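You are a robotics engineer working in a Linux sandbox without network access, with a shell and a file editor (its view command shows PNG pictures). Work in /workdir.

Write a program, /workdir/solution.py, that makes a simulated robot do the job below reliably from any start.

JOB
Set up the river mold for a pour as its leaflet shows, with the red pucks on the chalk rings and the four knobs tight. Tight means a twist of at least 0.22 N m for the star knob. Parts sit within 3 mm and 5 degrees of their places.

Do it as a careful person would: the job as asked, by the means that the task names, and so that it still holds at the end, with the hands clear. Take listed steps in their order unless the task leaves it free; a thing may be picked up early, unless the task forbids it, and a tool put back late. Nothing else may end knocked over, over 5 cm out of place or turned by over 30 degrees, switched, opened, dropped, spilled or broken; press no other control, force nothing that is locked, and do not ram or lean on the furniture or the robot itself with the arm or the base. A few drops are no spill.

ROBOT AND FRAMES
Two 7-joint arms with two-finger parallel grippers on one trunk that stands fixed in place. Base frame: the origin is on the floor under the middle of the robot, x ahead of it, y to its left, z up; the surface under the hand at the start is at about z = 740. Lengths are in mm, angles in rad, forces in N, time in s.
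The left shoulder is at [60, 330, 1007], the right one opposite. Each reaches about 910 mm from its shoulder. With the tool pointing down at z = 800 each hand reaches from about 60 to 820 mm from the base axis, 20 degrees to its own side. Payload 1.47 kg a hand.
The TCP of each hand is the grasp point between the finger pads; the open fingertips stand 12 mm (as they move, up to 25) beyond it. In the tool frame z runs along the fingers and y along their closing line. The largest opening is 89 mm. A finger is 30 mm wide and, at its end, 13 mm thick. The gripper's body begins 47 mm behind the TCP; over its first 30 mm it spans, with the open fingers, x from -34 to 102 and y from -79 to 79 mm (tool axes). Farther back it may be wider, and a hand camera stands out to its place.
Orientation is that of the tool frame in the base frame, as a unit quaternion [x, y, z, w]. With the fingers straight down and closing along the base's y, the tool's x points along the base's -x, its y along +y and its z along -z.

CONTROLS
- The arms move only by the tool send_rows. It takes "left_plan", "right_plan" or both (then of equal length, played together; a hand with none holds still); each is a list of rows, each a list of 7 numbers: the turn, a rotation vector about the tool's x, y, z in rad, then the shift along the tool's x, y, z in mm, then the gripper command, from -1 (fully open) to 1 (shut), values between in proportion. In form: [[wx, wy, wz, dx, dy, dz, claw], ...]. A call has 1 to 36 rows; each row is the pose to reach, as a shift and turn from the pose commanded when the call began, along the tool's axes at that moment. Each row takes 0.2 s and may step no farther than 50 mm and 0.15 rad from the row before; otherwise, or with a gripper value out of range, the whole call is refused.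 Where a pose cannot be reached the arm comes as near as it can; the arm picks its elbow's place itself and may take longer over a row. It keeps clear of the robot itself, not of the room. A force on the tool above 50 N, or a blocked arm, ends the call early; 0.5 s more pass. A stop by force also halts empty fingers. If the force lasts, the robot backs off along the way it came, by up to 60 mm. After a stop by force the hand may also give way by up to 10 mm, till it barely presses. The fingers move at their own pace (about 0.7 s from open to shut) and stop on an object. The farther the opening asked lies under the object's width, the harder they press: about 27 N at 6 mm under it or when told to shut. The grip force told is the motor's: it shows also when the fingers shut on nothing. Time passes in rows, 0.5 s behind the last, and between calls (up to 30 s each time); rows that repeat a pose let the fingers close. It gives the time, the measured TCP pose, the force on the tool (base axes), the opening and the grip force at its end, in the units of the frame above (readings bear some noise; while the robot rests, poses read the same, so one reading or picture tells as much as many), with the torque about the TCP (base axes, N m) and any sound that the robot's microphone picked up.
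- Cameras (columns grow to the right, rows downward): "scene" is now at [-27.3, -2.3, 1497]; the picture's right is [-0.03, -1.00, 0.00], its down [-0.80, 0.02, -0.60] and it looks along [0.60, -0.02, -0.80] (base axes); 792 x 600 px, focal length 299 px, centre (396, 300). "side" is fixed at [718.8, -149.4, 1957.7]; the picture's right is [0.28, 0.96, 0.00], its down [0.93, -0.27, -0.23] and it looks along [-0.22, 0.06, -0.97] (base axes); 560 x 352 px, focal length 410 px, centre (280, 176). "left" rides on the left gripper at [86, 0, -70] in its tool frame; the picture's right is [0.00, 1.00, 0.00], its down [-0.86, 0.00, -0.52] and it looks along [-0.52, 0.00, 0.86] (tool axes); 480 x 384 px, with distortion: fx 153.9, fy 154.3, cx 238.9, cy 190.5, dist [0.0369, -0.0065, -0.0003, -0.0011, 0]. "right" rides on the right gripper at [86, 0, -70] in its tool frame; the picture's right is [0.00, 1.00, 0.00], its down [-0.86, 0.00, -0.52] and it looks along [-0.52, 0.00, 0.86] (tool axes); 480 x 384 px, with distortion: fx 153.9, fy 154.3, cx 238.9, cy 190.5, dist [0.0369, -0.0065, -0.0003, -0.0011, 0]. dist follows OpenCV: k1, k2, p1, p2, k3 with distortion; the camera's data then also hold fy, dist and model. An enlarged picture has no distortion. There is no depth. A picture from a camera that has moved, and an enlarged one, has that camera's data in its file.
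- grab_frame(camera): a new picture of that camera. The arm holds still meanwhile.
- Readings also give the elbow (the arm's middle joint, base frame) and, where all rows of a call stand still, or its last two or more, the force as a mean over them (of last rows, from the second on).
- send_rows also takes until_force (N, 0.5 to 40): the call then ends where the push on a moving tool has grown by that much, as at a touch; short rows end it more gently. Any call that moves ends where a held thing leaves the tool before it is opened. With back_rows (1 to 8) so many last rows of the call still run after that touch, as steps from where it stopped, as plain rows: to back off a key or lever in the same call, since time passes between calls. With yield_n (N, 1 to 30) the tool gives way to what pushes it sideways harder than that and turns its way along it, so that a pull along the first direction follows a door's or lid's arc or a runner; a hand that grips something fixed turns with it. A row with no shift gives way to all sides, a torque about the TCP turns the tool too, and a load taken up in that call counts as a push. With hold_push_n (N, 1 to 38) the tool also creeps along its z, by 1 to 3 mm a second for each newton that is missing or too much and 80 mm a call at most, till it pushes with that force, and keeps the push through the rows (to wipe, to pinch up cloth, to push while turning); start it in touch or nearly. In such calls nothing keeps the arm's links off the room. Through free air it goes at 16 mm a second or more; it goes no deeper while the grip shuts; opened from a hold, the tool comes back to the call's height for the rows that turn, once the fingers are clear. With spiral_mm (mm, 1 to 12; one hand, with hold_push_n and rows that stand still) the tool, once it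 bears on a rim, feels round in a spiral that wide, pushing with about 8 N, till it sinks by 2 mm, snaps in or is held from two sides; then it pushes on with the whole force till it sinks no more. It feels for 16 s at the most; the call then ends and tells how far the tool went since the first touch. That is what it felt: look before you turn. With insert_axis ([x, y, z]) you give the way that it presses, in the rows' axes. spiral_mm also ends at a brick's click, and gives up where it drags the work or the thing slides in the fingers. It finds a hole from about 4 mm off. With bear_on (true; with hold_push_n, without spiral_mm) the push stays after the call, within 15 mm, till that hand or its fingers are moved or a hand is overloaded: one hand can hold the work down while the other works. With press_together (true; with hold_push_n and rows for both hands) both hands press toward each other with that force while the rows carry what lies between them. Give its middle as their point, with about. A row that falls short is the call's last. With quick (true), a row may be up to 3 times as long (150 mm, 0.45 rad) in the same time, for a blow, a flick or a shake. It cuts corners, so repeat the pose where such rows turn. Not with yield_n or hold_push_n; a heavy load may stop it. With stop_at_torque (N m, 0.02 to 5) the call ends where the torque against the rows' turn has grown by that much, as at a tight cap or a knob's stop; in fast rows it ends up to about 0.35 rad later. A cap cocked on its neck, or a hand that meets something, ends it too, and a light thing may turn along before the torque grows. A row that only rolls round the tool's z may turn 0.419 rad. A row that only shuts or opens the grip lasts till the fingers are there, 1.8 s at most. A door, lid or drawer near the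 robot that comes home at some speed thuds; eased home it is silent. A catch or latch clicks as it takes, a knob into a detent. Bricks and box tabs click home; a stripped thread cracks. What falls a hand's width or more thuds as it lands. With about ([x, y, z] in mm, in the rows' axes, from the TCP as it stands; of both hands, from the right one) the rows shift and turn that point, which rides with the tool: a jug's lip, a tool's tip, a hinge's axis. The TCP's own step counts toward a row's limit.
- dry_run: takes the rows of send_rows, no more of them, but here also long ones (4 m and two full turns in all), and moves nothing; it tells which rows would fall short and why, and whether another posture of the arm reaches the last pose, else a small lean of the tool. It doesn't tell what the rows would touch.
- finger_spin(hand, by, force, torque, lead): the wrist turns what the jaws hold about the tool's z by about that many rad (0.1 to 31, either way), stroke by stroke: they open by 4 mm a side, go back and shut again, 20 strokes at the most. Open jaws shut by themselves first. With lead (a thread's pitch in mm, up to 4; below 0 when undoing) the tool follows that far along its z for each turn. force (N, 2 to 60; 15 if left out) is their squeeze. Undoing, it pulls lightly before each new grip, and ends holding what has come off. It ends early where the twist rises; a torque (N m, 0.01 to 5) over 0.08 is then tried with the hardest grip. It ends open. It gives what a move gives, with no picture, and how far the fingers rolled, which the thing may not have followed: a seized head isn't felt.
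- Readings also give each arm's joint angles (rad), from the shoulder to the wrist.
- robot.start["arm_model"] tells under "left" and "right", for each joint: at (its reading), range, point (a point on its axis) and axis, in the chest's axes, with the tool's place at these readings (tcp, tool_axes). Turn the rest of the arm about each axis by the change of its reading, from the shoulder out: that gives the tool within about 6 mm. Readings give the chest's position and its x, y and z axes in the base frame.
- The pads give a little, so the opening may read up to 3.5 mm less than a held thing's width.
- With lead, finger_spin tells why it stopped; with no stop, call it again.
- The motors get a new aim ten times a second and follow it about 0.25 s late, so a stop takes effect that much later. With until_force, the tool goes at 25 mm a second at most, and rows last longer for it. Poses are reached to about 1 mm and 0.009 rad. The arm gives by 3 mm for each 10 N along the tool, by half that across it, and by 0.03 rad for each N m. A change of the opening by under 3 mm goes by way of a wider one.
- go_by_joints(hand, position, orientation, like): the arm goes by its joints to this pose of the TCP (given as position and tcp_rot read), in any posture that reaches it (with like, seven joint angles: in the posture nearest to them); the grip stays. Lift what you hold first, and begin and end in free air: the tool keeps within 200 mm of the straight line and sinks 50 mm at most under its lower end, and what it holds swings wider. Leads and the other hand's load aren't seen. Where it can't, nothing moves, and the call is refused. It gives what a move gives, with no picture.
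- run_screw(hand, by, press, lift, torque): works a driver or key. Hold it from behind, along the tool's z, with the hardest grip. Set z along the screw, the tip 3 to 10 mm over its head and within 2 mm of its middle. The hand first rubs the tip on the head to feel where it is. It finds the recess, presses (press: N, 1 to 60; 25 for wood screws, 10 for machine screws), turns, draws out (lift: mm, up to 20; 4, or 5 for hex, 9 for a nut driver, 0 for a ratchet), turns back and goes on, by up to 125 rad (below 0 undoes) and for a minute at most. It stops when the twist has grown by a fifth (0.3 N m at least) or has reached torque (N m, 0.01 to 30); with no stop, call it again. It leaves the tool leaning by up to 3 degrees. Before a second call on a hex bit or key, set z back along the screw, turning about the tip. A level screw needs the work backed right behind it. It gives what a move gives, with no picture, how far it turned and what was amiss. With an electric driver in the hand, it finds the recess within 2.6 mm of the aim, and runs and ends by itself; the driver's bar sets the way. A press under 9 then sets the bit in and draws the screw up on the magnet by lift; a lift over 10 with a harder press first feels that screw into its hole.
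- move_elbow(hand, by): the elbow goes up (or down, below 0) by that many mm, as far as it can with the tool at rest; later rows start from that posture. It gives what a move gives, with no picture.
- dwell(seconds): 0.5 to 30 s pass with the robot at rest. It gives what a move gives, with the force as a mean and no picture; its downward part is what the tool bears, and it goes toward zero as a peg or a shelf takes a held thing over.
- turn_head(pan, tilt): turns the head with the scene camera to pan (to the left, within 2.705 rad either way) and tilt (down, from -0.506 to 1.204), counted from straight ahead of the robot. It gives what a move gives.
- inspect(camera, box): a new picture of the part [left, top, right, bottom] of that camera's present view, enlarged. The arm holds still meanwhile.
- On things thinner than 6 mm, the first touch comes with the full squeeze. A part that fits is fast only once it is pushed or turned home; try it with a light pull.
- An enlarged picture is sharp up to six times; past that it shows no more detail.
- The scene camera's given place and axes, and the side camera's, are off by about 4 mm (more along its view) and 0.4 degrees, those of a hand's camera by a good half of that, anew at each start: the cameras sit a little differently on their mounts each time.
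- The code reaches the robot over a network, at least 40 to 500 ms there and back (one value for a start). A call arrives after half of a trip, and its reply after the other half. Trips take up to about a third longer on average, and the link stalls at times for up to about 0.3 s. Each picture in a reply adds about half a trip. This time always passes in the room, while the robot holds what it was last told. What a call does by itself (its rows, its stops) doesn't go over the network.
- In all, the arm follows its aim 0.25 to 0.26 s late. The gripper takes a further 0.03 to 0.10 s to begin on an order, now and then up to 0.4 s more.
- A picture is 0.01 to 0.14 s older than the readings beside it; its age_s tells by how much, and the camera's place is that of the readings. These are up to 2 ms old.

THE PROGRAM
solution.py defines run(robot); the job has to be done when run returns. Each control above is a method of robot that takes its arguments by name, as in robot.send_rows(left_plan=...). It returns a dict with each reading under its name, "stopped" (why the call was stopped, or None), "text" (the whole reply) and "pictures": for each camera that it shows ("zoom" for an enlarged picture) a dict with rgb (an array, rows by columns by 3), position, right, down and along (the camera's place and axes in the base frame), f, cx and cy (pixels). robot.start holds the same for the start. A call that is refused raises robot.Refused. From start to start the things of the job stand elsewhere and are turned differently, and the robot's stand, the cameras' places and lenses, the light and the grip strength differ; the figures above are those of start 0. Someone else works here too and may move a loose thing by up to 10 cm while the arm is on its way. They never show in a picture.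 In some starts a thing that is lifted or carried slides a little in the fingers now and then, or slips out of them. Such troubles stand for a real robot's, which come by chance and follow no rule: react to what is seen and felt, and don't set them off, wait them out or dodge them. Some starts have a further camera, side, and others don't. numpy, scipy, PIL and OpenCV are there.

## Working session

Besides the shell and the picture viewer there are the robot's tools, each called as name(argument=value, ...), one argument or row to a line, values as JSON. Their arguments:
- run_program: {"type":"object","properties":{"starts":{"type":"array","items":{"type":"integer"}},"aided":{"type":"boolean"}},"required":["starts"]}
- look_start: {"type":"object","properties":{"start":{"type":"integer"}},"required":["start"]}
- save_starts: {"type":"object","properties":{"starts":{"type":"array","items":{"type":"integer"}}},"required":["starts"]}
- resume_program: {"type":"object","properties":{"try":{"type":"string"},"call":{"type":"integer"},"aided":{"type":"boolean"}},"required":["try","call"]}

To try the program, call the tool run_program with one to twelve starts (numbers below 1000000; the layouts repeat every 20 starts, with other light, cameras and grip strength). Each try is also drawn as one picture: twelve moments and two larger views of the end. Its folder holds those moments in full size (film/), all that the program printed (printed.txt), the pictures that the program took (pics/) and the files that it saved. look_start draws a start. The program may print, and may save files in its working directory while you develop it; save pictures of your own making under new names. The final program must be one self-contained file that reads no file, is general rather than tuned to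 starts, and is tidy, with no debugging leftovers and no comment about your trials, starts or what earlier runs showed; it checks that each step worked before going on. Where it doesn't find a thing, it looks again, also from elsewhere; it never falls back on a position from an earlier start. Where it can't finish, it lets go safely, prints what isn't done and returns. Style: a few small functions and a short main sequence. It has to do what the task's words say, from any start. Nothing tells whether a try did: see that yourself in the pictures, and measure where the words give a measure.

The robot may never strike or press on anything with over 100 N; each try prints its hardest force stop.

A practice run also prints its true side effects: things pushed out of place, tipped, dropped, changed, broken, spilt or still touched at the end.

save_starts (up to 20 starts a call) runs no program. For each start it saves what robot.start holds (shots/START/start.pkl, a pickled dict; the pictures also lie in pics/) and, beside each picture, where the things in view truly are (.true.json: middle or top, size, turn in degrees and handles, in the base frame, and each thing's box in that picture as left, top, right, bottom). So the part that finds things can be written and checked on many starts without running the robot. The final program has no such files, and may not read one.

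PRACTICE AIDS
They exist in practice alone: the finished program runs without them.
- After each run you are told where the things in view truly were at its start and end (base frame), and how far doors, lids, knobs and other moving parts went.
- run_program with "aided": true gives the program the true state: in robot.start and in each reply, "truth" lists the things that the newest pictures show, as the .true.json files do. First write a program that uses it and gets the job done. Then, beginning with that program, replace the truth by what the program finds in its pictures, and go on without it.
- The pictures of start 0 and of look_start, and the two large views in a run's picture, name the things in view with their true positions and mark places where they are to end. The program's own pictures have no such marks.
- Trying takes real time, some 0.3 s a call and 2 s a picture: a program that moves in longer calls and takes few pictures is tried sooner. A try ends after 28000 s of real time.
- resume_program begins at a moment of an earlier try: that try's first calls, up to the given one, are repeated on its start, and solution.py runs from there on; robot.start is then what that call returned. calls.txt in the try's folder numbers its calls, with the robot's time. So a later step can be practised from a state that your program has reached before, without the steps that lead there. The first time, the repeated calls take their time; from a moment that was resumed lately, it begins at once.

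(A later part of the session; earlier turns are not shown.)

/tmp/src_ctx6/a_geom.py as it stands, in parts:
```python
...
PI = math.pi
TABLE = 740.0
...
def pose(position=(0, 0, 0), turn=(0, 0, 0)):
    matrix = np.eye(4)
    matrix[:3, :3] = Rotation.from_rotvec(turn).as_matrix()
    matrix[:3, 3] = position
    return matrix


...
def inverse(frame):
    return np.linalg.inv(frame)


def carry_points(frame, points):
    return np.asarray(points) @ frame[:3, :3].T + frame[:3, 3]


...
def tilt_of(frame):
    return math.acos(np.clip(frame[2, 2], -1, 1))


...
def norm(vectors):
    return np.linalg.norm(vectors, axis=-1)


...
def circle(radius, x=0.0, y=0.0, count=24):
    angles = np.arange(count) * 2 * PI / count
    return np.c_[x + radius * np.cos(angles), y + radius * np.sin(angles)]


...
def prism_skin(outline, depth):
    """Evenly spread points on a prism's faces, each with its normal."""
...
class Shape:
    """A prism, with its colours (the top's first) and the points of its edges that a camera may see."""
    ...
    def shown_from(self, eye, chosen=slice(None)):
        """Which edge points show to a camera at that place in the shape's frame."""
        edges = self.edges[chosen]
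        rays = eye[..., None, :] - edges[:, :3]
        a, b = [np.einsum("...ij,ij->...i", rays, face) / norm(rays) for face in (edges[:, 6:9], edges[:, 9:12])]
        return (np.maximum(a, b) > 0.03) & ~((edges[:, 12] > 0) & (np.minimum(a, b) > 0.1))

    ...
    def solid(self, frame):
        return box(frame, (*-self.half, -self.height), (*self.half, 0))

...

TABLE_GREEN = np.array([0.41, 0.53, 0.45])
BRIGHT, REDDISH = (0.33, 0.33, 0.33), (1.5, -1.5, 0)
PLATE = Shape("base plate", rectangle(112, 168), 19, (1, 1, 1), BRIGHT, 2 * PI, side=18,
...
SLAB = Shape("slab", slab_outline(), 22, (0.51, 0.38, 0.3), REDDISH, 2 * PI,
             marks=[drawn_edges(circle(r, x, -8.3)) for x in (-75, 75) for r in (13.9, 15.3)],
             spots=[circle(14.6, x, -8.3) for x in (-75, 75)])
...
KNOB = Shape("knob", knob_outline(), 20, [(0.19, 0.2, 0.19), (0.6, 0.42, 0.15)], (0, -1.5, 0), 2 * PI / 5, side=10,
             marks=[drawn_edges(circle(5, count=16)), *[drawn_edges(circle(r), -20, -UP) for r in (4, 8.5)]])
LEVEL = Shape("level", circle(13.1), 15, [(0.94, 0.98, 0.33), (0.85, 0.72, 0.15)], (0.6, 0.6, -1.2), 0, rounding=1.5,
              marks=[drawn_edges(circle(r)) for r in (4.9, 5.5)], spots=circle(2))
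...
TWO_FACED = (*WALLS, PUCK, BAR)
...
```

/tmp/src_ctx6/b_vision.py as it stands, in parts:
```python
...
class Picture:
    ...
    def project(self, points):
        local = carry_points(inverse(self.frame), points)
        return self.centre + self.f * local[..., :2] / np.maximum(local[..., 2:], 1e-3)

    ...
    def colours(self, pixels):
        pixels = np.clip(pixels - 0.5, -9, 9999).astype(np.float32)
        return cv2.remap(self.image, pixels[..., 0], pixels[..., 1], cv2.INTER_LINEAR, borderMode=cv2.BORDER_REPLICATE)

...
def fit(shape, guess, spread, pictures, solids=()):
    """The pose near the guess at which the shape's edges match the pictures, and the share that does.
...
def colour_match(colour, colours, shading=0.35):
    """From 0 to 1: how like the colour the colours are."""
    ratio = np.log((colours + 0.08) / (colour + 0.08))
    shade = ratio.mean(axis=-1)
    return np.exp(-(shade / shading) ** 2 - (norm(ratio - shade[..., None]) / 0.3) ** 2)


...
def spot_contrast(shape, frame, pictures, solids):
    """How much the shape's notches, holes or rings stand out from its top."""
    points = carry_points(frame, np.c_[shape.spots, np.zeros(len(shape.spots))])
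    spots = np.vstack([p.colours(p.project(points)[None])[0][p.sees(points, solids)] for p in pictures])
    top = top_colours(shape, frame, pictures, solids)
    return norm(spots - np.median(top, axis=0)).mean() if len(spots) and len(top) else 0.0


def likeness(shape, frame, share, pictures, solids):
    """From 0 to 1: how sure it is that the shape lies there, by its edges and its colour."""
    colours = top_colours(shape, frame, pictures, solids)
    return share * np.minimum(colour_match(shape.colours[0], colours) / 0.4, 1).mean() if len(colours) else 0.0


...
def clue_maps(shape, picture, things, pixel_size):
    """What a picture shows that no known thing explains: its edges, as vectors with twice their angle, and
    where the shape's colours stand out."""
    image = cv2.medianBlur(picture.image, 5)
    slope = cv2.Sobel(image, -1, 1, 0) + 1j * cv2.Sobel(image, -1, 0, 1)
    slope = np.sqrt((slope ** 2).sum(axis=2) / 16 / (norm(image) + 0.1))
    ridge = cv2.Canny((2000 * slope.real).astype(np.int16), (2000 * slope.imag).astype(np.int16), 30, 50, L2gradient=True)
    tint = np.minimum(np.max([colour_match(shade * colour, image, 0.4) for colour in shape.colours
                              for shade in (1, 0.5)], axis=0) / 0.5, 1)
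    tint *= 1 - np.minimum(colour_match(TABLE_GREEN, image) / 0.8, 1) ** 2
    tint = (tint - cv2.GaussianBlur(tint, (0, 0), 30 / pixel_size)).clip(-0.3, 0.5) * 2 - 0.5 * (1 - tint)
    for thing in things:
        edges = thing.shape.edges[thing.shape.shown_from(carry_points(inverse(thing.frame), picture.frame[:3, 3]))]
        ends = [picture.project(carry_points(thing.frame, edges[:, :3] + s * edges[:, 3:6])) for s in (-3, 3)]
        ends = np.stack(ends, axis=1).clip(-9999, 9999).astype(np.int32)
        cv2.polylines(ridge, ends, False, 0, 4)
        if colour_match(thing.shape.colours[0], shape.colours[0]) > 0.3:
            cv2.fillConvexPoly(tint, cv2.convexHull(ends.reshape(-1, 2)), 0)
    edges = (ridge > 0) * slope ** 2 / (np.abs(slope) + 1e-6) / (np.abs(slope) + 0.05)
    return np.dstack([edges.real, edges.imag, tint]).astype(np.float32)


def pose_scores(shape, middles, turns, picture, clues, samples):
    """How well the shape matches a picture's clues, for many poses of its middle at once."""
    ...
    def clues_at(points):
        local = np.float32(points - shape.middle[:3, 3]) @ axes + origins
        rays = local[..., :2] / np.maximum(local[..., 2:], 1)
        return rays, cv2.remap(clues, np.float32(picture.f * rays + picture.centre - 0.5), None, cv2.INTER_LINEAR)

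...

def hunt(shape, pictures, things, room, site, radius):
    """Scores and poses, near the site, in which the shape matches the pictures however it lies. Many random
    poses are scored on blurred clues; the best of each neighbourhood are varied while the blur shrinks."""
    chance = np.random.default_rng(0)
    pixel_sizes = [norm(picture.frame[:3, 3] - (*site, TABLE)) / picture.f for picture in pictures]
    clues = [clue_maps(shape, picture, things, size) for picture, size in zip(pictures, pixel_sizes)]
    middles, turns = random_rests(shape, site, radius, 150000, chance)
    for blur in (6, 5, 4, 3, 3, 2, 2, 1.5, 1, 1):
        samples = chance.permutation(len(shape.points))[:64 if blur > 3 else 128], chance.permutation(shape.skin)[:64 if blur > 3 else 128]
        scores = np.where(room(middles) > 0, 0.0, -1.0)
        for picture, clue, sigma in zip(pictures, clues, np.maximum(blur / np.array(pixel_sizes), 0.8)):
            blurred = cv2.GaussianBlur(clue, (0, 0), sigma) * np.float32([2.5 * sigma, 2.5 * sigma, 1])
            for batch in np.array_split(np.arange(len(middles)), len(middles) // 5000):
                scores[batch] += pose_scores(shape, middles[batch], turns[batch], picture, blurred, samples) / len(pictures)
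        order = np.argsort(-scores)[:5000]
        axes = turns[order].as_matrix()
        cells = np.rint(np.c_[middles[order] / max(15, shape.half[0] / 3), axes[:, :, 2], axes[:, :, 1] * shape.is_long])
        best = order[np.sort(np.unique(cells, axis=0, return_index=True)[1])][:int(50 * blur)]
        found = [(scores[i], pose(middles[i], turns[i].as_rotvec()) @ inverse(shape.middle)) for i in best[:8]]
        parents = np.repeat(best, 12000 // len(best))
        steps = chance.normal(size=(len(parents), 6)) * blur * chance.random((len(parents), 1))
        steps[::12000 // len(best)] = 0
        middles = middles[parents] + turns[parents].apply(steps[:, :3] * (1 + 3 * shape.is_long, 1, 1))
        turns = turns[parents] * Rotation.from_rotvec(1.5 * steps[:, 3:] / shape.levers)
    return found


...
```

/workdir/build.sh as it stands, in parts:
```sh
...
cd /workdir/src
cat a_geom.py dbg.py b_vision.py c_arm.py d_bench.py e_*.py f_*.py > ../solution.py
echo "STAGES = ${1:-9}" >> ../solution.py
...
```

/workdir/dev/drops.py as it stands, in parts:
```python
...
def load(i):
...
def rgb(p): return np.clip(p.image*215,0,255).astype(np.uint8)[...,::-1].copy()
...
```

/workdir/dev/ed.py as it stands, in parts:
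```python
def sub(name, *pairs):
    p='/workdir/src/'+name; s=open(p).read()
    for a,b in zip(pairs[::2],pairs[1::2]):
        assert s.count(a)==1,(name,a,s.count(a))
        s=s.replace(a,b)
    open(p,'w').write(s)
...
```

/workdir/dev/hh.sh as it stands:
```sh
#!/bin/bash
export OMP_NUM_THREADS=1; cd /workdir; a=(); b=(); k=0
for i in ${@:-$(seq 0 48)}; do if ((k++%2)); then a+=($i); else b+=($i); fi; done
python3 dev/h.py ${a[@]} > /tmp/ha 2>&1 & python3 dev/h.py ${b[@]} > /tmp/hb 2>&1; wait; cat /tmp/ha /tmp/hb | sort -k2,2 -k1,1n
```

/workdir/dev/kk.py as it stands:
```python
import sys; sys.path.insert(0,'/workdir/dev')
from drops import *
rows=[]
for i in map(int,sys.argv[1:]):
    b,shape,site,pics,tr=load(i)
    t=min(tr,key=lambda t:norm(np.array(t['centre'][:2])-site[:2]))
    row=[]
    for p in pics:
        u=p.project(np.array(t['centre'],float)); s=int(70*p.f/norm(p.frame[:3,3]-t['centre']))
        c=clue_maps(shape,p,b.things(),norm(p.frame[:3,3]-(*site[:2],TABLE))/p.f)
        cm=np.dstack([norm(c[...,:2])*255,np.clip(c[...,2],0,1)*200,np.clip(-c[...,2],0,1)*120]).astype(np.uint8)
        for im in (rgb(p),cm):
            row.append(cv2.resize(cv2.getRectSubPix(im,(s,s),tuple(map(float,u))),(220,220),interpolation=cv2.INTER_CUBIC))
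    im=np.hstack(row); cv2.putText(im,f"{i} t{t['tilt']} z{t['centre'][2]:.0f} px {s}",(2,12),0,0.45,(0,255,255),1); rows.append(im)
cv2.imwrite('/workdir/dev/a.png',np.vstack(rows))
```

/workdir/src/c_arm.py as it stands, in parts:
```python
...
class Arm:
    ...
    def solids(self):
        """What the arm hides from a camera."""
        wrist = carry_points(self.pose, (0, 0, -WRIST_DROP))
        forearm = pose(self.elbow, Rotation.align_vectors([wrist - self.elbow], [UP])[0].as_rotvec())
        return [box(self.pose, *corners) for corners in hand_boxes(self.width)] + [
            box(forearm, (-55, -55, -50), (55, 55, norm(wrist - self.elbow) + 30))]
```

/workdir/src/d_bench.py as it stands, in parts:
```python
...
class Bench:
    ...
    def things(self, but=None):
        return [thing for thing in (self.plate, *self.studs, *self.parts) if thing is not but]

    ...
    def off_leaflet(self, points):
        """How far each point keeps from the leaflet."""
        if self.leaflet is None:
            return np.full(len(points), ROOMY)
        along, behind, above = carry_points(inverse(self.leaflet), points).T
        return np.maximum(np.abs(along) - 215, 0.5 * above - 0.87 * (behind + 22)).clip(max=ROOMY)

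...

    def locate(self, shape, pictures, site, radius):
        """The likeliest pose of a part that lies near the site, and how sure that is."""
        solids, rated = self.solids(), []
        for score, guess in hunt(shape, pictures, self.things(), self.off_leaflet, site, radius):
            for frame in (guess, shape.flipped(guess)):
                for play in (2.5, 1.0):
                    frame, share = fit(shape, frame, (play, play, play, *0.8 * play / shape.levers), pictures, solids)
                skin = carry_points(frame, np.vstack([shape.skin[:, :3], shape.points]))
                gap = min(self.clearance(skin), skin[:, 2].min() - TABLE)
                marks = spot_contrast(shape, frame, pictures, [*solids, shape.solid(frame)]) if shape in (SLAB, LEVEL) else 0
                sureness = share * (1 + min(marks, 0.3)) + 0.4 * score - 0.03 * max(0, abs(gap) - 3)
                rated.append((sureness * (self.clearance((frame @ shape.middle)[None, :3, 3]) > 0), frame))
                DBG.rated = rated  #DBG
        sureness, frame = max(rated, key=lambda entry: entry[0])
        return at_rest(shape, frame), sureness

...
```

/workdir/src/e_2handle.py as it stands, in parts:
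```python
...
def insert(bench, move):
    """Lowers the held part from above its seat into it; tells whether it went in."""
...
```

View /workdir/dev/a.png

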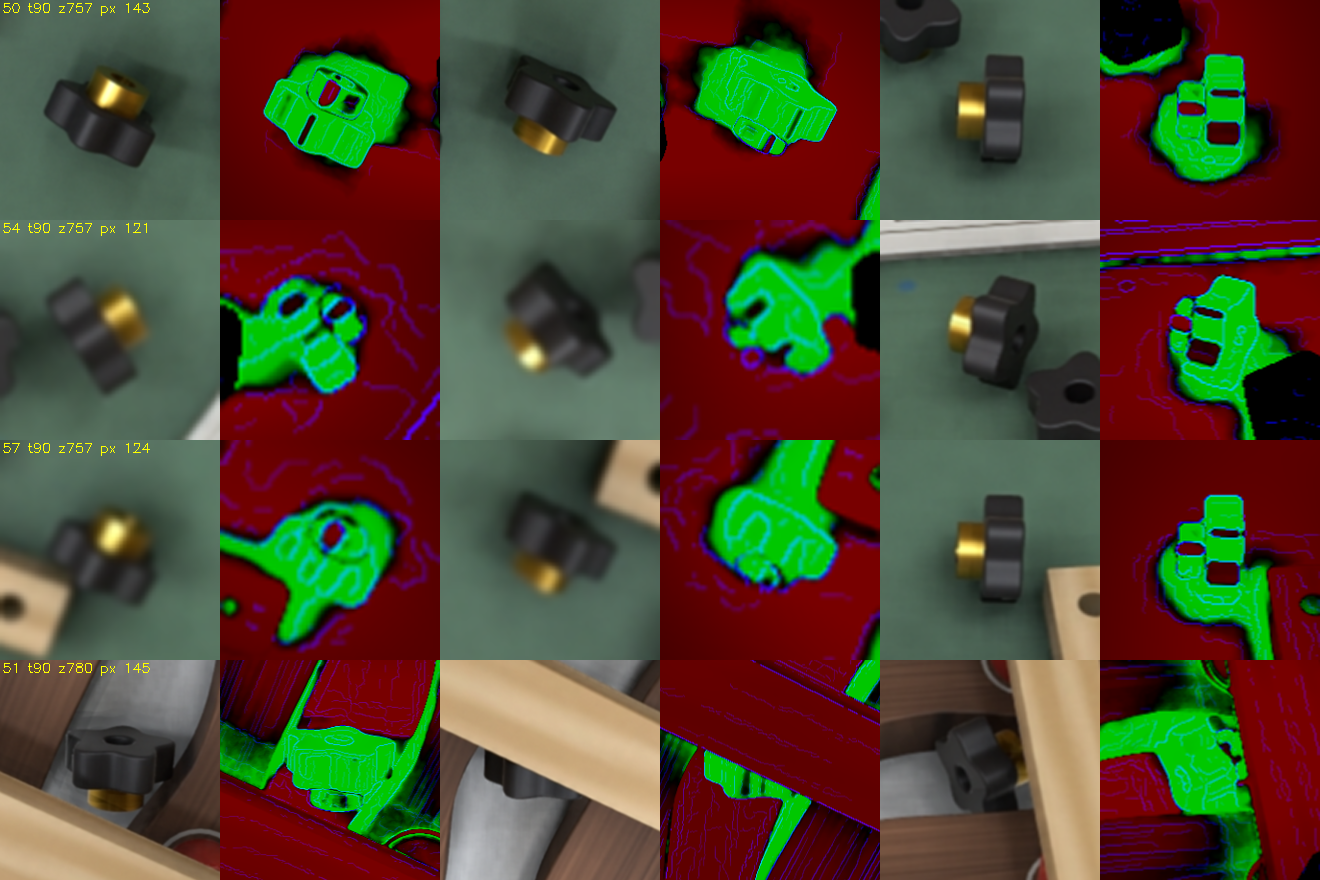

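```bash
cd /workdir; cat > /tmp/e.py <<'EOF'
import sys; sys.path.insert(0,'/workdir/dev')
from ed import *
sub('b_vision.py',
'''    tint *= 1 - np.minimum(colour_match(TABLE_GREEN, image) / 0.8, 1) ** 2
''',
'''    table_green = np.log((image[..., 1] + 0.08) / (image[..., ::2].max(axis=2) + 0.08))
    tint *= np.interp(table_green, (0.04, 0.1), (1, 0)).astype(np.float32)
''',
'''for shade in (1, 0.5)]''','''for shade in (1.8, 1, 0.5)]''')
sub('a_geom.py','''TABLE_GREEN = np.array([0.41, 0.53, 0.45])
''','')
EOF
python3 /tmp/e.py; ./build.sh; python3 dev/kk.py 50 54 57 15 33 59; dev/hh.sh 50 54 57 51 15 33 36 59 60 82
```

```text
1684 ../solution.py
15 knob OK  share 0.98 tot 0.98 err 1 tilt 180/180 14s
33 knob BAD share 0.63 tot 0.63 err 24 tilt 63/90 14s
36 knob BAD share 0.56 tot 0.56 err 136 tilt 59/90 14s
50 knob OK  share 0.72 tot 0.72 err 2 tilt 90/90 13s
51 knob OK  share 0.63 tot 0.63 err 4 tilt 82/90 13s
54 knob BAD share 0.30 tot 0.30 err 66 tilt 60/90 13s
57 knob BAD share 0.64 tot 0.64 err 2 tilt 146/90 14s
59 knob BAD share 0.35 tot 0.35 err 105 tilt 142/90 13s
60 knob OK  share 0.96 tot 0.96 err 1 tilt 0/0 14s
82 knob OK  share 0.85 tot 0.85 err 1 tilt 180/180 15s
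```

View /workdir/dev/a.png

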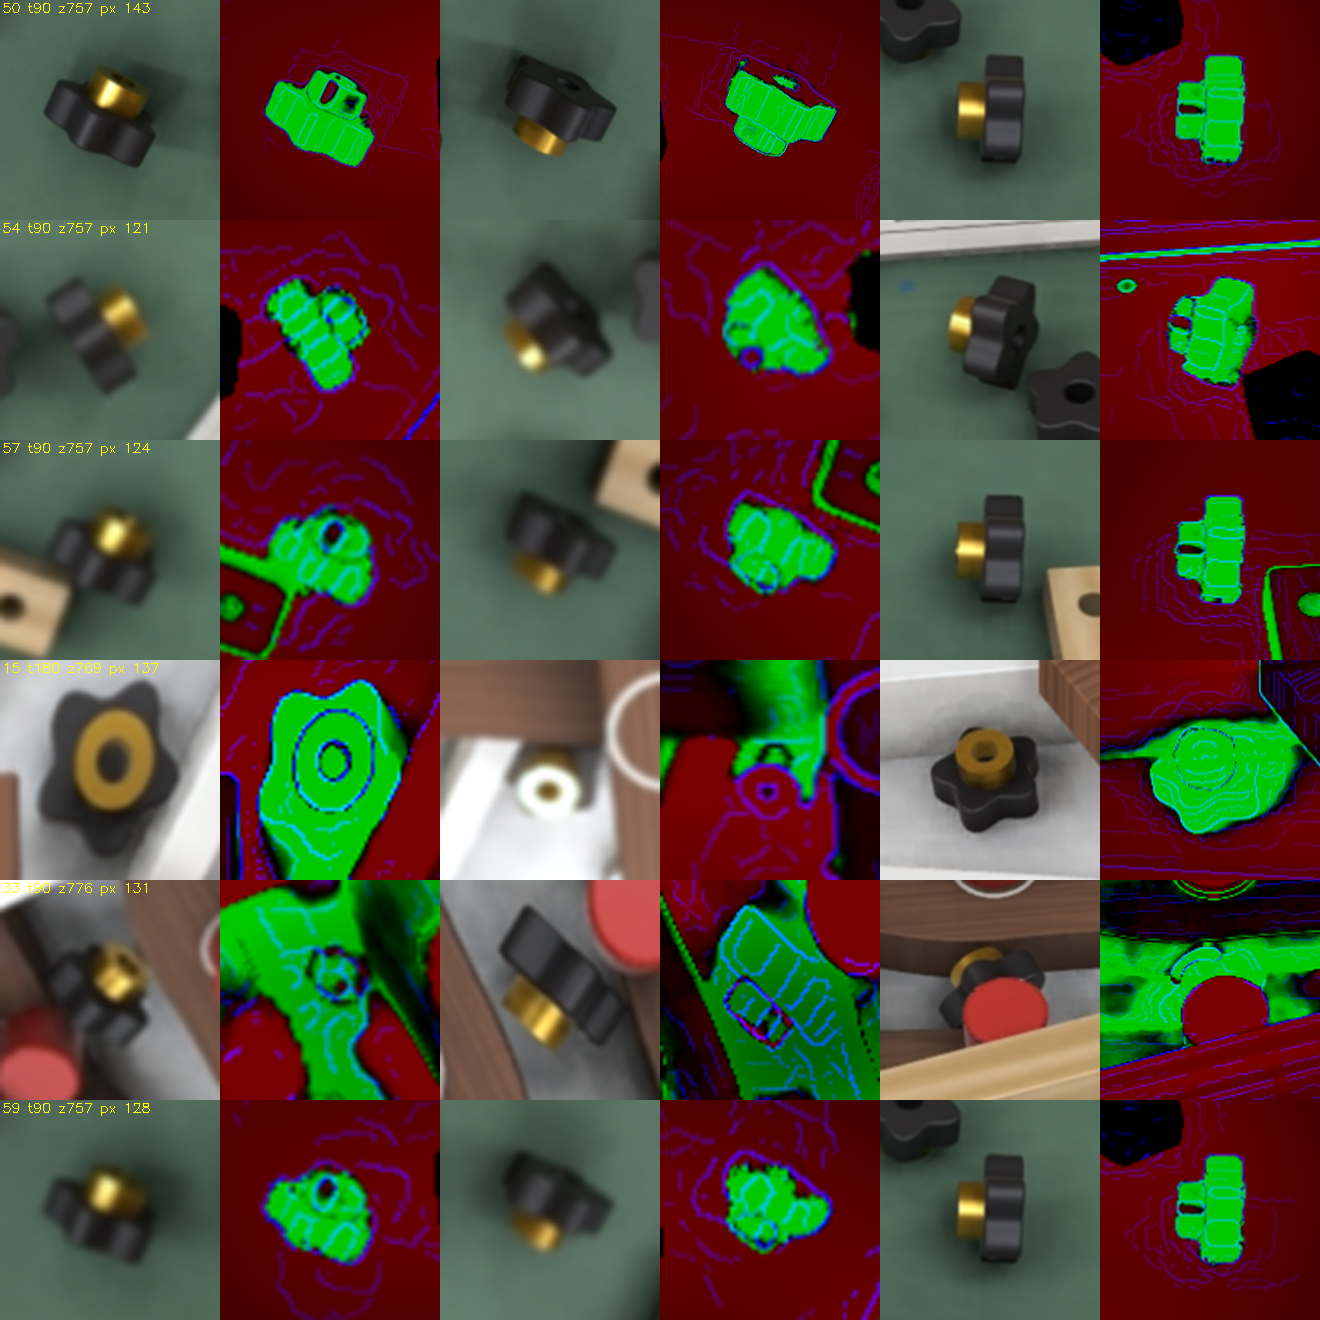

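```bash
cd /workdir; cat > dev/kt.py <<'EOF'
import sys; sys.path.insert(0,'/workdir/dev')
from drops import *
import os; os.chdir('/tmp/h'); ims=[]
for i in map(int,sys.argv[1:]):
    b,shape,site,pics,tr=load(i)
    t=min(tr,key=lambda t:norm(np.array(t['centre'][:2])-site[:2])); print(t)
    clues=[clue_maps(shape,p,b.things(),norm(p.frame[:3,3]-(*site[:2],TABLE))/p.f) for p in pics]
    ch=np.random.default_rng(0); n=20000
    turns=Rotation.from_euler('zxz',np.c_[ch.uniform(0,7,n),np.full(n,PI/2),ch.uniform(0,7,n)]); mids=np.array(t['centre'])+ch.normal(size=(n,3))*(2,2,1)
    samples=np.arange(len(shape.points))[::2],shape.skin[::3]
    for blur in (6,3,1):
        sc=[]
        for p,c in zip(pics,clues):
            sg=max(blur/(norm(p.frame[:3,3]-(*site[:2],TABLE))/p.f),0.8)
            sc.append(pose_scores(shape,mids,turns,p,cv2.GaussianBlur(c,(0,0),sg)*np.float32([2.5*sg,2.5*sg,1]),samples))
        s=np.mean(sc,0); k=s.argmax(); print(blur,s[k],[x[k] for x in sc],mids[k])
    g=pose(mids[k],turns[k].as_rotvec())@inverse(shape.middle)
    for play in (2.5,1): g,share=fit(shape,g,(play,play,play,*0.8*play/shape.levers),pics,b.solids())
    print('share',share,np.degrees(tilt_of(g)),(g@shape.middle)[:3,3])
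    print([(round(s,2),(f@shape.middle)[:3,3].round(),round(np.degrees(tilt_of(f)))) for s,f in hunt(shape,pics,b.things(),b.off_leaflet,site[:2],220)])
    row=[]
    for p in pics:
        u=p.project(np.array(t['centre'],float)); s=int(60*p.f/norm(p.frame[:3,3]-t['centre']))
        im=cv2.resize(cv2.getRectSubPix(rgb(p),(s,s),tuple(map(float,u-0.5))),(300,300),interpolation=cv2.INTER_CUBIC)
        keep=shape.shown_from(carry_points(inverse(g),p.frame[:3,3]))
        for v in (p.project(carry_points(g,shape.points[keep]))-u)*300/s+150: cv2.circle(im,(int(v[0]),int(v[1])),1,(255,0,255),-1)
        row.append(im)
    ims.append(np.hstack(row))
cv2.imwrite('/workdir/dev/a.png',np.vstack(ims))
EOF
python3 dev/kt.py 54 57 59
```

```text
{'name': 'star knob', 'centre': [720.0, 12.0, 757.0], 'size': [35.0, 33.0, 20.0], 'yaw': 153.0, 'tilt': 90, 'foot_top_z': [735.0, 778.0]}
6 0.470198400405846 [np.float64(0.29196182889650607), np.float64(0.5513449188664952), np.float64(0.5672884534545369)] [718.09   9.57 755.67]
3 0.5649144429965777 [np.float64(0.3604796125618096), np.float64(0.6008494906475168), np.float64(0.7334142257804067)] [719.63  11.9  756.59]
1 0.6401246492368647 [np.float64(0.544528180719533), np.float64(0.6277659684718546), np.float64(0.7480797985192067)] [719.52  11.34 757.49]
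share 0.6168728806471722 89.68792139084209 [719.33  12.32 756.78]
[(np.float64(0.6), array([785., -13., 784.]), 117), (np.float64(0.6), array([780., -14., 772.]), 63), (np.float64(0.6), array([779., -13., 773.]), 62), (np.float64(0.59), array([792., -11., 793.]), 65), (np.float64(0.57), array([780., -14., 772.]), 59), (np.float64(0.57), array([779., -14., 773.]), 59), (np.float64(0.57), array([785., -13., 784.]), 120), (np.float64(0.56), array([792.,  -7., 792.]), 62)]
{'name': 'star knob', 'centre': [631.0, -154.0, 757.0], 'size': [35.0, 33.0, 20.0], 'yaw': 171.0, 'tilt': 90, 'foot_top_z': [735.0, 778.0]}
6 0.48845403534116133 [np.float64(0.6209553027327605), np.float64(0.4753642546480022), np.float64(0.36904254864272146)] [ 632.68 -156.72  755.13]
3 0.5043441083560658 [np.float64(0.5292101276159895), np.float64(0.5258684530064777), np.float64(0.4579537444457302)] [ 630.58 -152.33  756.14]
1 0.5784983218159946 [np.float64(0.4943114185022851), np.float64(0.558314216704219), np.float64(0.6828693302414798)] [ 630.4  -153.8   754.85]
share 0.5330168259718153 88.66609615840908 [ 631.47 -153.68  757.08]
[(np.float64(0.56), array([755., -29., 776.]), 61), (np.float64(0.56), array([756., -30., 796.]), 118), (np.float64(0.54), array([755., -29., 776.]), 59), (np.float64(0.53), array([ 630., -152.,  759.]), 145), (np.float64(0.53), array([763., -29., 784.]), 118), (np.float64(0.51), array([747., -28., 790.]), 61), (np.float64(0.5), array([ 630., -153.,  757.]), 143), (np.float64(0.5), array([756., -31., 796.]), 121)]
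{'name': 'star knob', 'centre': [631.0, -154.0, 757.0], 'size': [35.0, 33.0, 20.0], 'yaw': 171.0, 'tilt': 90, 'foot_top_z': [735.0, 778.0]}
6 0.40322361163750786 [np.float64(0.5131244085018156), np.float64(0.3341097100842808), np.float64(0.36243671632642727)] [ 631.37 -153.13  755.11]
3 0.6000014487139445 [np.float64(0.7230733323412741), np.float64(0.5121388269178551), np.float64(0.5647921868827042)] [ 630.75 -153.72  755.79]
1 0.6514877214502098 [np.float64(0.6977364298075782), np.float64(0.49652926737760283), np.float64(0.7601974671654486)] [ 630.4  -153.8   754.85]
share 0.5577241076798501 89.93792454433122 [ 630.64 -153.96  755.29]
[(np.float64(0.63), array([756., -29., 774.]), 66), (np.float64(0.61), array([536., -95., 760.]), 50), (np.float64(0.6), array([768., -27., 793.]), 62), (np.float64(0.6), array([768., -27., 794.]), 59), (np.float64(0.58), array([756., -27., 772.]), 67), (np.float64(0.57), array([537., -97., 757.]), 42), (np.float64(0.56), array([538., -98., 757.]), 50), (np.float64(0.55), array([536., -98., 758.]), 40)]
```

View /workdir/dev/a.png

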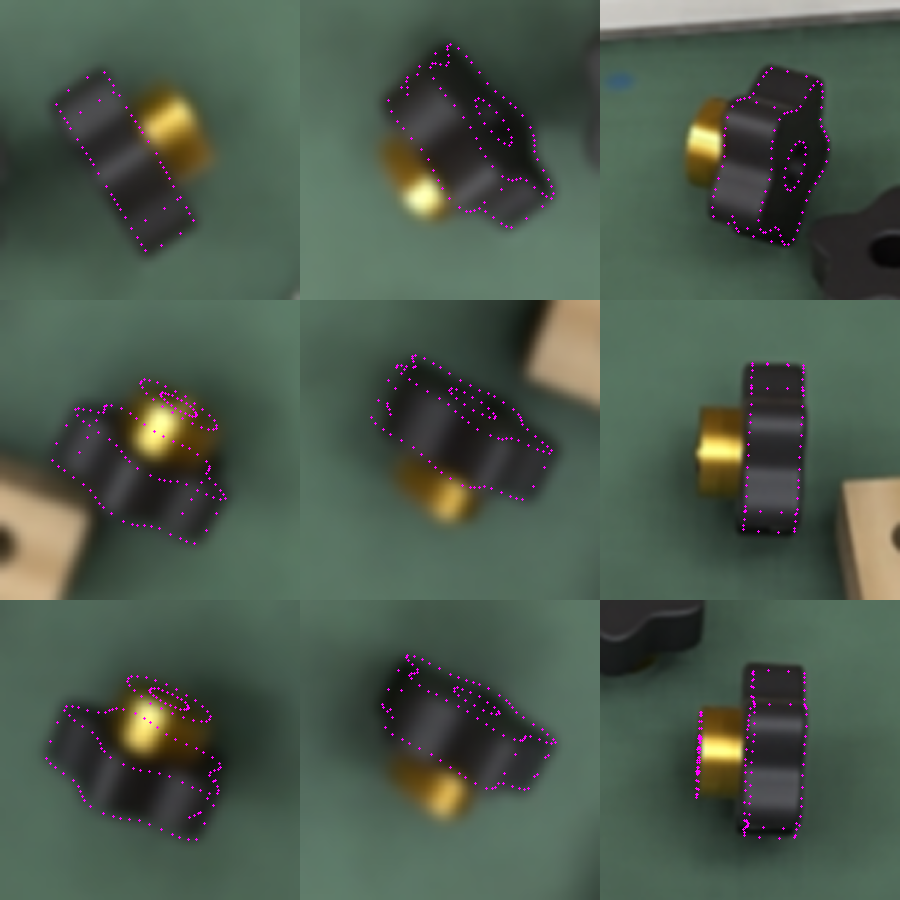

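```bash
cd /workdir; cat > /tmp/e.py <<'EOF'
import sys; sys.path.insert(0,'/workdir/dev')
from ed import *
sub('a_geom.py',
'''LEVEL = Shape("level"''','''KNOB.skin = np.vstack([KNOB.skin, np.array(prism_skin(circle(8.5), 10)) - (0, 0, 10, 0, 0, 0)])
LEVEL = Shape("level"''')
sub('b_vision.py',
'''    return (agreement.clip(-0.1, 0.8) * shown).sum(axis=1) / (shown.sum(axis=1) + 1) \\
        + 2 * (clues_at(skin[:, :3])[1][..., 2] * facing).mean(axis=1)
''',
'''    outline = (agreement.clip(-0.1, 0.8) * shown).sum(axis=1) / (shown.sum(axis=1) + 1)
    return outline + (clues_at(skin[:, :3])[1][..., 2] * facing).mean(axis=1) / np.sqrt(facing.mean(axis=1) + 0.01)
''')
EOF
python3 /tmp/e.py; ./build.sh; dev/hh.sh 50 54 57 51 15 33 36 59 60 82 4 11 19 30 37 40
```

```text
1685 ../solution.py
4 knob OK  share 0.93 tot 0.93 err 2 tilt 44/43 16s
11 knob OK  share 0.94 tot 0.94 err 1 tilt 90/90 15s
15 knob OK  share 0.93 tot 0.93 err 1 tilt 180/180 13s
19 knob OK  share 1.03 tot 1.03 err 2 tilt 40/41 15s
30 knob BAD share 1.11 tot 1.11 err 117 tilt 0/180 14s
33 knob BAD share 0.47 tot 0.47 err 24 tilt 31/90 13s
36 knob BAD share 0.46 tot 0.46 err 117 tilt 90/90 15s
37 knob OK  share 0.96 tot 0.96 err 1 tilt 89/90 16s
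40 knob OK  share 0.96 tot 0.96 err 1 tilt 0/0 16s
50 knob OK  share 0.69 tot 0.69 err 1 tilt 89/90 13s
51 knob BAD share 0.60 tot 0.60 err 10 tilt 72/90 13s
54 knob OK  share 0.86 tot 0.86 err 1 tilt 90/90 13s
57 knob BAD share 0.62 tot 0.62 err 170 tilt 60/90 14s
59 knob BAD share 0.29 tot 0.29 err 102 tilt 126/90 14s
60 knob OK  share 0.94 tot 0.94 err 1 tilt 0/0 15s
82 knob OK  share 0.81 tot 0.81 err 2 tilt 180/180 14s
```

```bash
cd /workdir; cat > /tmp/e.py <<'EOF'
import sys; sys.path.insert(0,'/workdir/dev')
from ed import *
sub('b_vision.py',
'''def hunt(shape, pictures, things, room, site, radius):''','''def hunt(shape, pictures, things, can_rest, site, radius):''',
'''np.where(room(middles) > 0, 0.0, -1.0)''','''np.where(can_rest(shape, middles), 0.0, -1.0)''')
sub('d_bench.py',
'''    def locate(self, shape''',
'''    def can_rest(self, shape, middles):
        """Which of these places for a part's middle are before the leaflet and near enough to something that bears it."""
        reach = math.hypot(shape.half[0], shape.height / 2) + 2
        borne = middles[:, 2] < TABLE + reach
        skins = cKDTree(np.vstack([carry_points(thing.frame, thing.shape.skin[:, :3]) for thing in self.things()]))
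        borne[~borne] = skins.query(middles[~borne], distance_upper_bound=reach)[0] < reach
        return borne & (self.off_leaflet(middles) > 0)

    def locate(self, shape''',
'''self.things(), self.off_leaflet, site''','''self.things(), self.can_rest, site''')
EOF
python3 /tmp/e.py; ./build.sh; dev/hh.sh 50 54 57 51 33 36 59 60
```

```text
1693 ../solution.py
33 knob BAD share 0.60 tot 0.60 err 30 tilt 85/90 15s
36 knob BAD share 0.55 tot 0.55 err 133 tilt 120/90 15s
50 knob BAD share 0.70 tot 0.70 err 9 tilt 91/90 13s
51 knob BAD share 0.60 tot 0.60 err 14 tilt 80/90 14s
54 knob OK  share 0.89 tot 0.89 err 1 tilt 90/90 14s
57 knob OK  share 0.70 tot 0.70 err 1 tilt 90/90 14s
59 knob BAD share 0.32 tot 0.32 err 108 tilt 126/90 16s
60 knob OK  share 0.93 tot 0.93 err 1 tilt 0/0 16s
```

```bash
cd /workdir; cat > /tmp/e.py <<'EOF'
import sys; sys.path.insert(0,'/workdir/dev')
from ed import *
sub('b_vision.py',
'''def likeness(''',
'''def telltales(shape, frame, pictures, solids):
    """From 0 to 0.3: how clearly the marks show that tell a part's top from its bottom."""
    if shape is KNOB:
        hub = carry_points(frame, np.c_[circle(5), np.full(24, -16)])
        return 0.3 * np.mean([colour_match(shape.colours[1], p.colours(p.project(hub)[None]), 0.8) for p in pictures])
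    return 0 if shape in TWO_FACED else min(spot_contrast(shape, frame, pictures, [*solids, shape.solid(frame)]), 0.3)


def likeness(''')
sub('d_bench.py',
'''                marks = spot_contrast(shape, frame, pictures, [*solids, shape.solid(frame)]) if shape in (SLAB, LEVEL) else 0
                sureness = share * (1 + min(marks, 0.3)) + 0.4 * score - 0.03 * max(0, abs(gap) - 3)
''','''                share *= 1 + telltales(shape, frame, pictures, solids)
                sureness = share + 0.4 * score - 0.03 * max(0, abs(gap) - 3)
''')
EOF
python3 /tmp/e.py; ./build.sh; sed -i 's/hunt(shape,pics,b.things(),b.off_leaflet/hunt(shape,pics,b.things(),b.can_rest/' dev/kt.py; dev/hh.sh 50 51;  python3 dev/kt.py 59 33 36 | sed 's/np.float64//g; s/array//g'
```

```text
1701 ../solution.py
50 knob OK  share 0.72 tot 0.72 err 1 tilt 89/90 17s
51 knob BAD share 0.62 tot 0.62 err 14 tilt 80/90 17s
{'name': 'star knob', 'centre': [631.0, -154.0, 757.0], 'size': [35.0, 33.0, 20.0], 'yaw': 171.0, 'tilt': 90, 'foot_top_z': [735.0, 778.0]}
6 0.42136678453710125 [(0.4666353575706337), (0.46850832967548556), (0.3289566663651846)] [ 630.32 -154.14  755.2 ]
3 0.629642239803243 [(0.7028389412585818), (0.6071402076898411), (0.5789475704613058)] [ 630.4  -153.8   754.85]
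1 0.6891222675070482 [(0.6883393987943743), (0.5634465574072314), (0.8155808463195385)] [ 630.4  -153.8   754.85]
share 0.5577241076798501 89.93792454433122 [ 630.64 -153.96  755.29]
[((0.57), ([536., -98., 761.]), 50), ((0.57), ([536., -97., 761.]), 50), ((0.55), ([ 533., -102.,  753.]), 106), ((0.53), ([533., -96., 754.]), 106), ((0.53), ([534., -97., 758.]), 106), ((0.53), ([ 532., -102.,  754.]), 106), ((0.53), ([535., -98., 758.]), 106), ((0.52), ([532., -96., 754.]), 106)]
{'name': 'star knob', 'centre': [463.0, 1.0, 776.0], 'size': [35.0, 33.0, 20.0], 'yaw': -66.0, 'tilt': 90, 'foot_top_z': [752.0, 799.0]}
6 0.46677277887177615 [(0.5042457741572062), (0.5979184658273664), (0.29815409663075587)] [464.03   1.54 776.48]
3 0.44588567858234734 [(0.6166639647864253), (0.5385437252958798), (0.18244934566473706)] [462.2    0.19 776.23]
1 0.363773006687835 [(0.41979695375185355), (0.6353625751282596), (0.03615949118339187)] [462.75   2.29 775.68]
share 0.5390791897657224 87.34887325311333 [464.14   2.61 776.74]
[((0.56), ([463.,  27., 791.]), 85), ((0.55), ([454.,  26., 770.]), 121), ((0.53), ([454.,  26., 770.]), 120), ((0.52), ([455.,  22., 770.]), 121), ((0.51), ([455.,  22., 770.]), 120), ((0.5), ([459.,  24., 771.]), 22), ((0.5), ([457.,  23., 773.]), 30), ((0.5), ([456.,  34., 793.]), 94)]
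{'name': 'star knob', 'centre': [463.0, 1.0, 776.0], 'size': [35.0, 33.0, 20.0], 'yaw': -66.0, 'tilt': 90, 'foot_top_z': [752.0, 799.0]}
6 0.5001465802468451 [(0.6998347695053206), (0.49170034070244173), (0.308904630532773)] [465.8   -2.02 774.01]
3 0.4215816858383574 [(0.6462703917603532), (0.4093725486927011), (0.20910211706201787)] [463.92  -0.31 776.5 ]
1 0.28484154452431776 [(0.48354867452472283), (0.3013436641611119), (0.06963229488711851)] [463.39   1.77 776.58]
share 0.3587519233212168 91.81088594356264 [463.74   0.53 777.44]
[((0.59), ([286., -99., 747.]), 69), ((0.59), ([ 418., -124.,  790.]), 92), ((0.59), ([ 417., -126.,  788.]), 58), ((0.58), ([ 418., -128.,  788.]), 57), ((0.58), ([ 418., -128.,  787.]), 58), ((0.58), ([279., -98., 736.]), 65), ((0.58), ([ 417., -127.,  787.]), 58), ((0.57), ([ 419., -128.,  789.]), 93)]
```

View /workdir/dev/a.png

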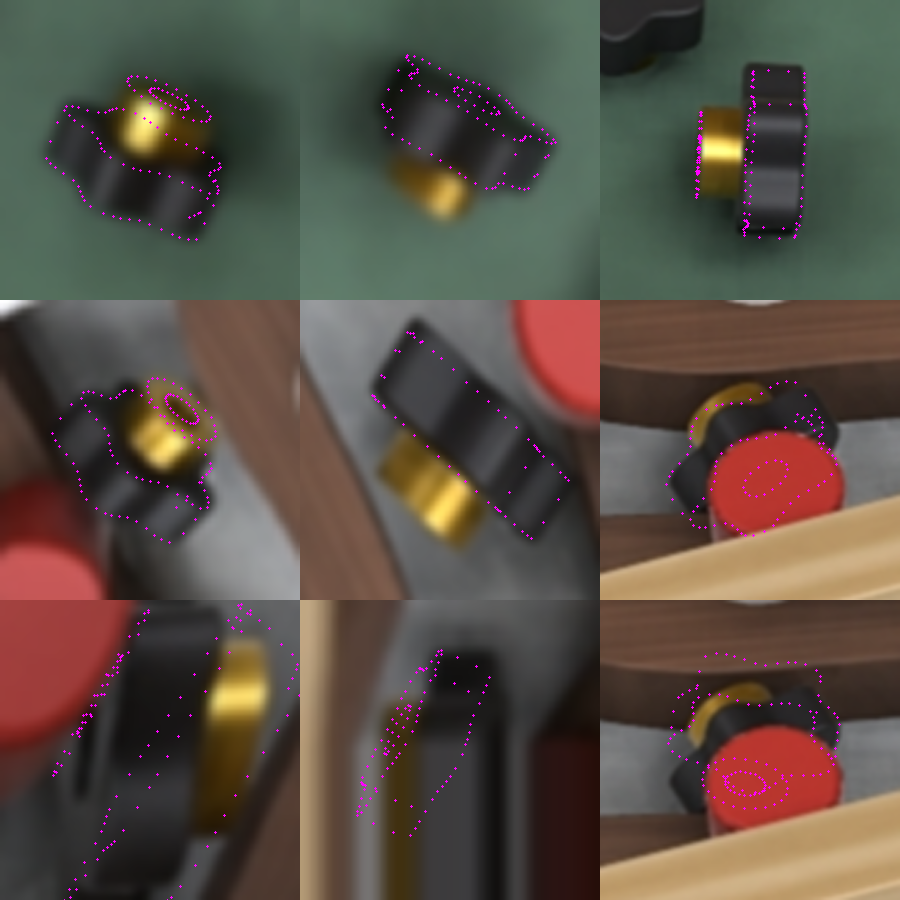

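```bash
cd /workdir; cat > /tmp/e.py <<'EOF'
import sys; sys.path.insert(0,'/workdir/dev')
from ed import *
sub('b_vision.py',
'''        order = np.argsort(-scores)[:5000]
        axes = turns[order].as_matrix()
''','''        order = np.argsort(-scores)[:20000]
        axes = turns[order].as_matrix() * (shape.is_long or radius < 100)
''')
EOF
python3 /tmp/e.py; ./build.sh; time dev/hh.sh $(seq 0 84) > /tmp/hh_all.txt; cat /tmp/hh_all.txt | grep -c OK; cat /tmp/hh_all.txt | grep -v OK
```

```text
1701 ../solution.py
Still running in the background as job /tmp/bash_jobs.1000/a75fbfa7aed4 (pid 8459).
```

```bash
cat /tmp/bash_jobs.1000/a75fbfa7aed4/stdout; grep OK /tmp/hh_all.txt | awk '{for(i=1;i<=NF;i++) if($i=="share") print $(i+1), $1, $2}' | sort -n | head -12
```

```text
1701 ../solution.py
62
9 clamp bar BAD share 0.61 tot 0.61 err 7 tilt 5/0 14s
35 clamp bar BAD share 0.36 tot 0.36 err 224 tilt 67/2 14s
26 knob BAD share 0.96 tot 0.96 err 966 tilt 0/0 15s
30 knob BAD share 1.09 tot 1.09 err 117 tilt 0/180 14s
33 knob BAD share 0.48 tot 0.48 err 42 tilt 164/90 14s
36 knob BAD share 0.50 tot 0.50 err 130 tilt 121/90 13s
38 knob BAD share 0.65 tot 0.65 err 927 tilt 95/0 15s
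51 knob BAD share 0.60 tot 0.60 err 14 tilt 79/90 14s
54 knob BAD share 0.55 tot 0.55 err 204 tilt 46/90 14s
57 knob BAD share 0.65 tot 0.65 err 4 tilt 113/90 14s
59 knob BAD share 0.48 tot 0.48 err 150 tilt 52/90 14s
75 knob BAD share 0.91 tot 0.91 err 919 tilt 90/0 14s
22 level BAD share 0.70 tot 0.70 err 6 tilt 122/20 15s
39 level BAD share 0.49 tot 0.49 err 2 tilt 115/90 14s
52 level BAD share 0.93 tot 0.93 err 6 tilt 143/180 14s
70 level BAD share 1.02 tot 1.02 err 7 tilt 133/180 14s
20 long wall BAD share 0.29 tot 0.29 err 250 tilt 13/14 16s
53 long wall BAD share 0.45 tot 0.45 err 204 tilt 21/0 15s
46 puck BAD share 0.56 tot 0.56 err 853 tilt 88/180 14s
67 puck BAD share 0.89 tot 0.89 err 3 tilt 26/90 14s
84 puck BAD share 0.40 tot 0.40 err 903 tilt 24/90 12s
3 short wall BAD share 0.59 tot 0.59 err 131 tilt 5/101 15s
49 short wall BAD share 0.43 tot 0.43 err 227 tilt 32/90 14s
0.61 21 slab
0.72 50 knob
0.74 43 long
0.80 17 short
0.87 32 clamp
0.89 29 clamp
0.91 4 knob
0.92 11 knob
0.93 0 long
0.94 60 knob
0.95 19 knob
0.96 10 short
```

```bash
cd /workdir; python3 dev/kk.py 52 70 67 39 22 54
```

```text
(no output)
```

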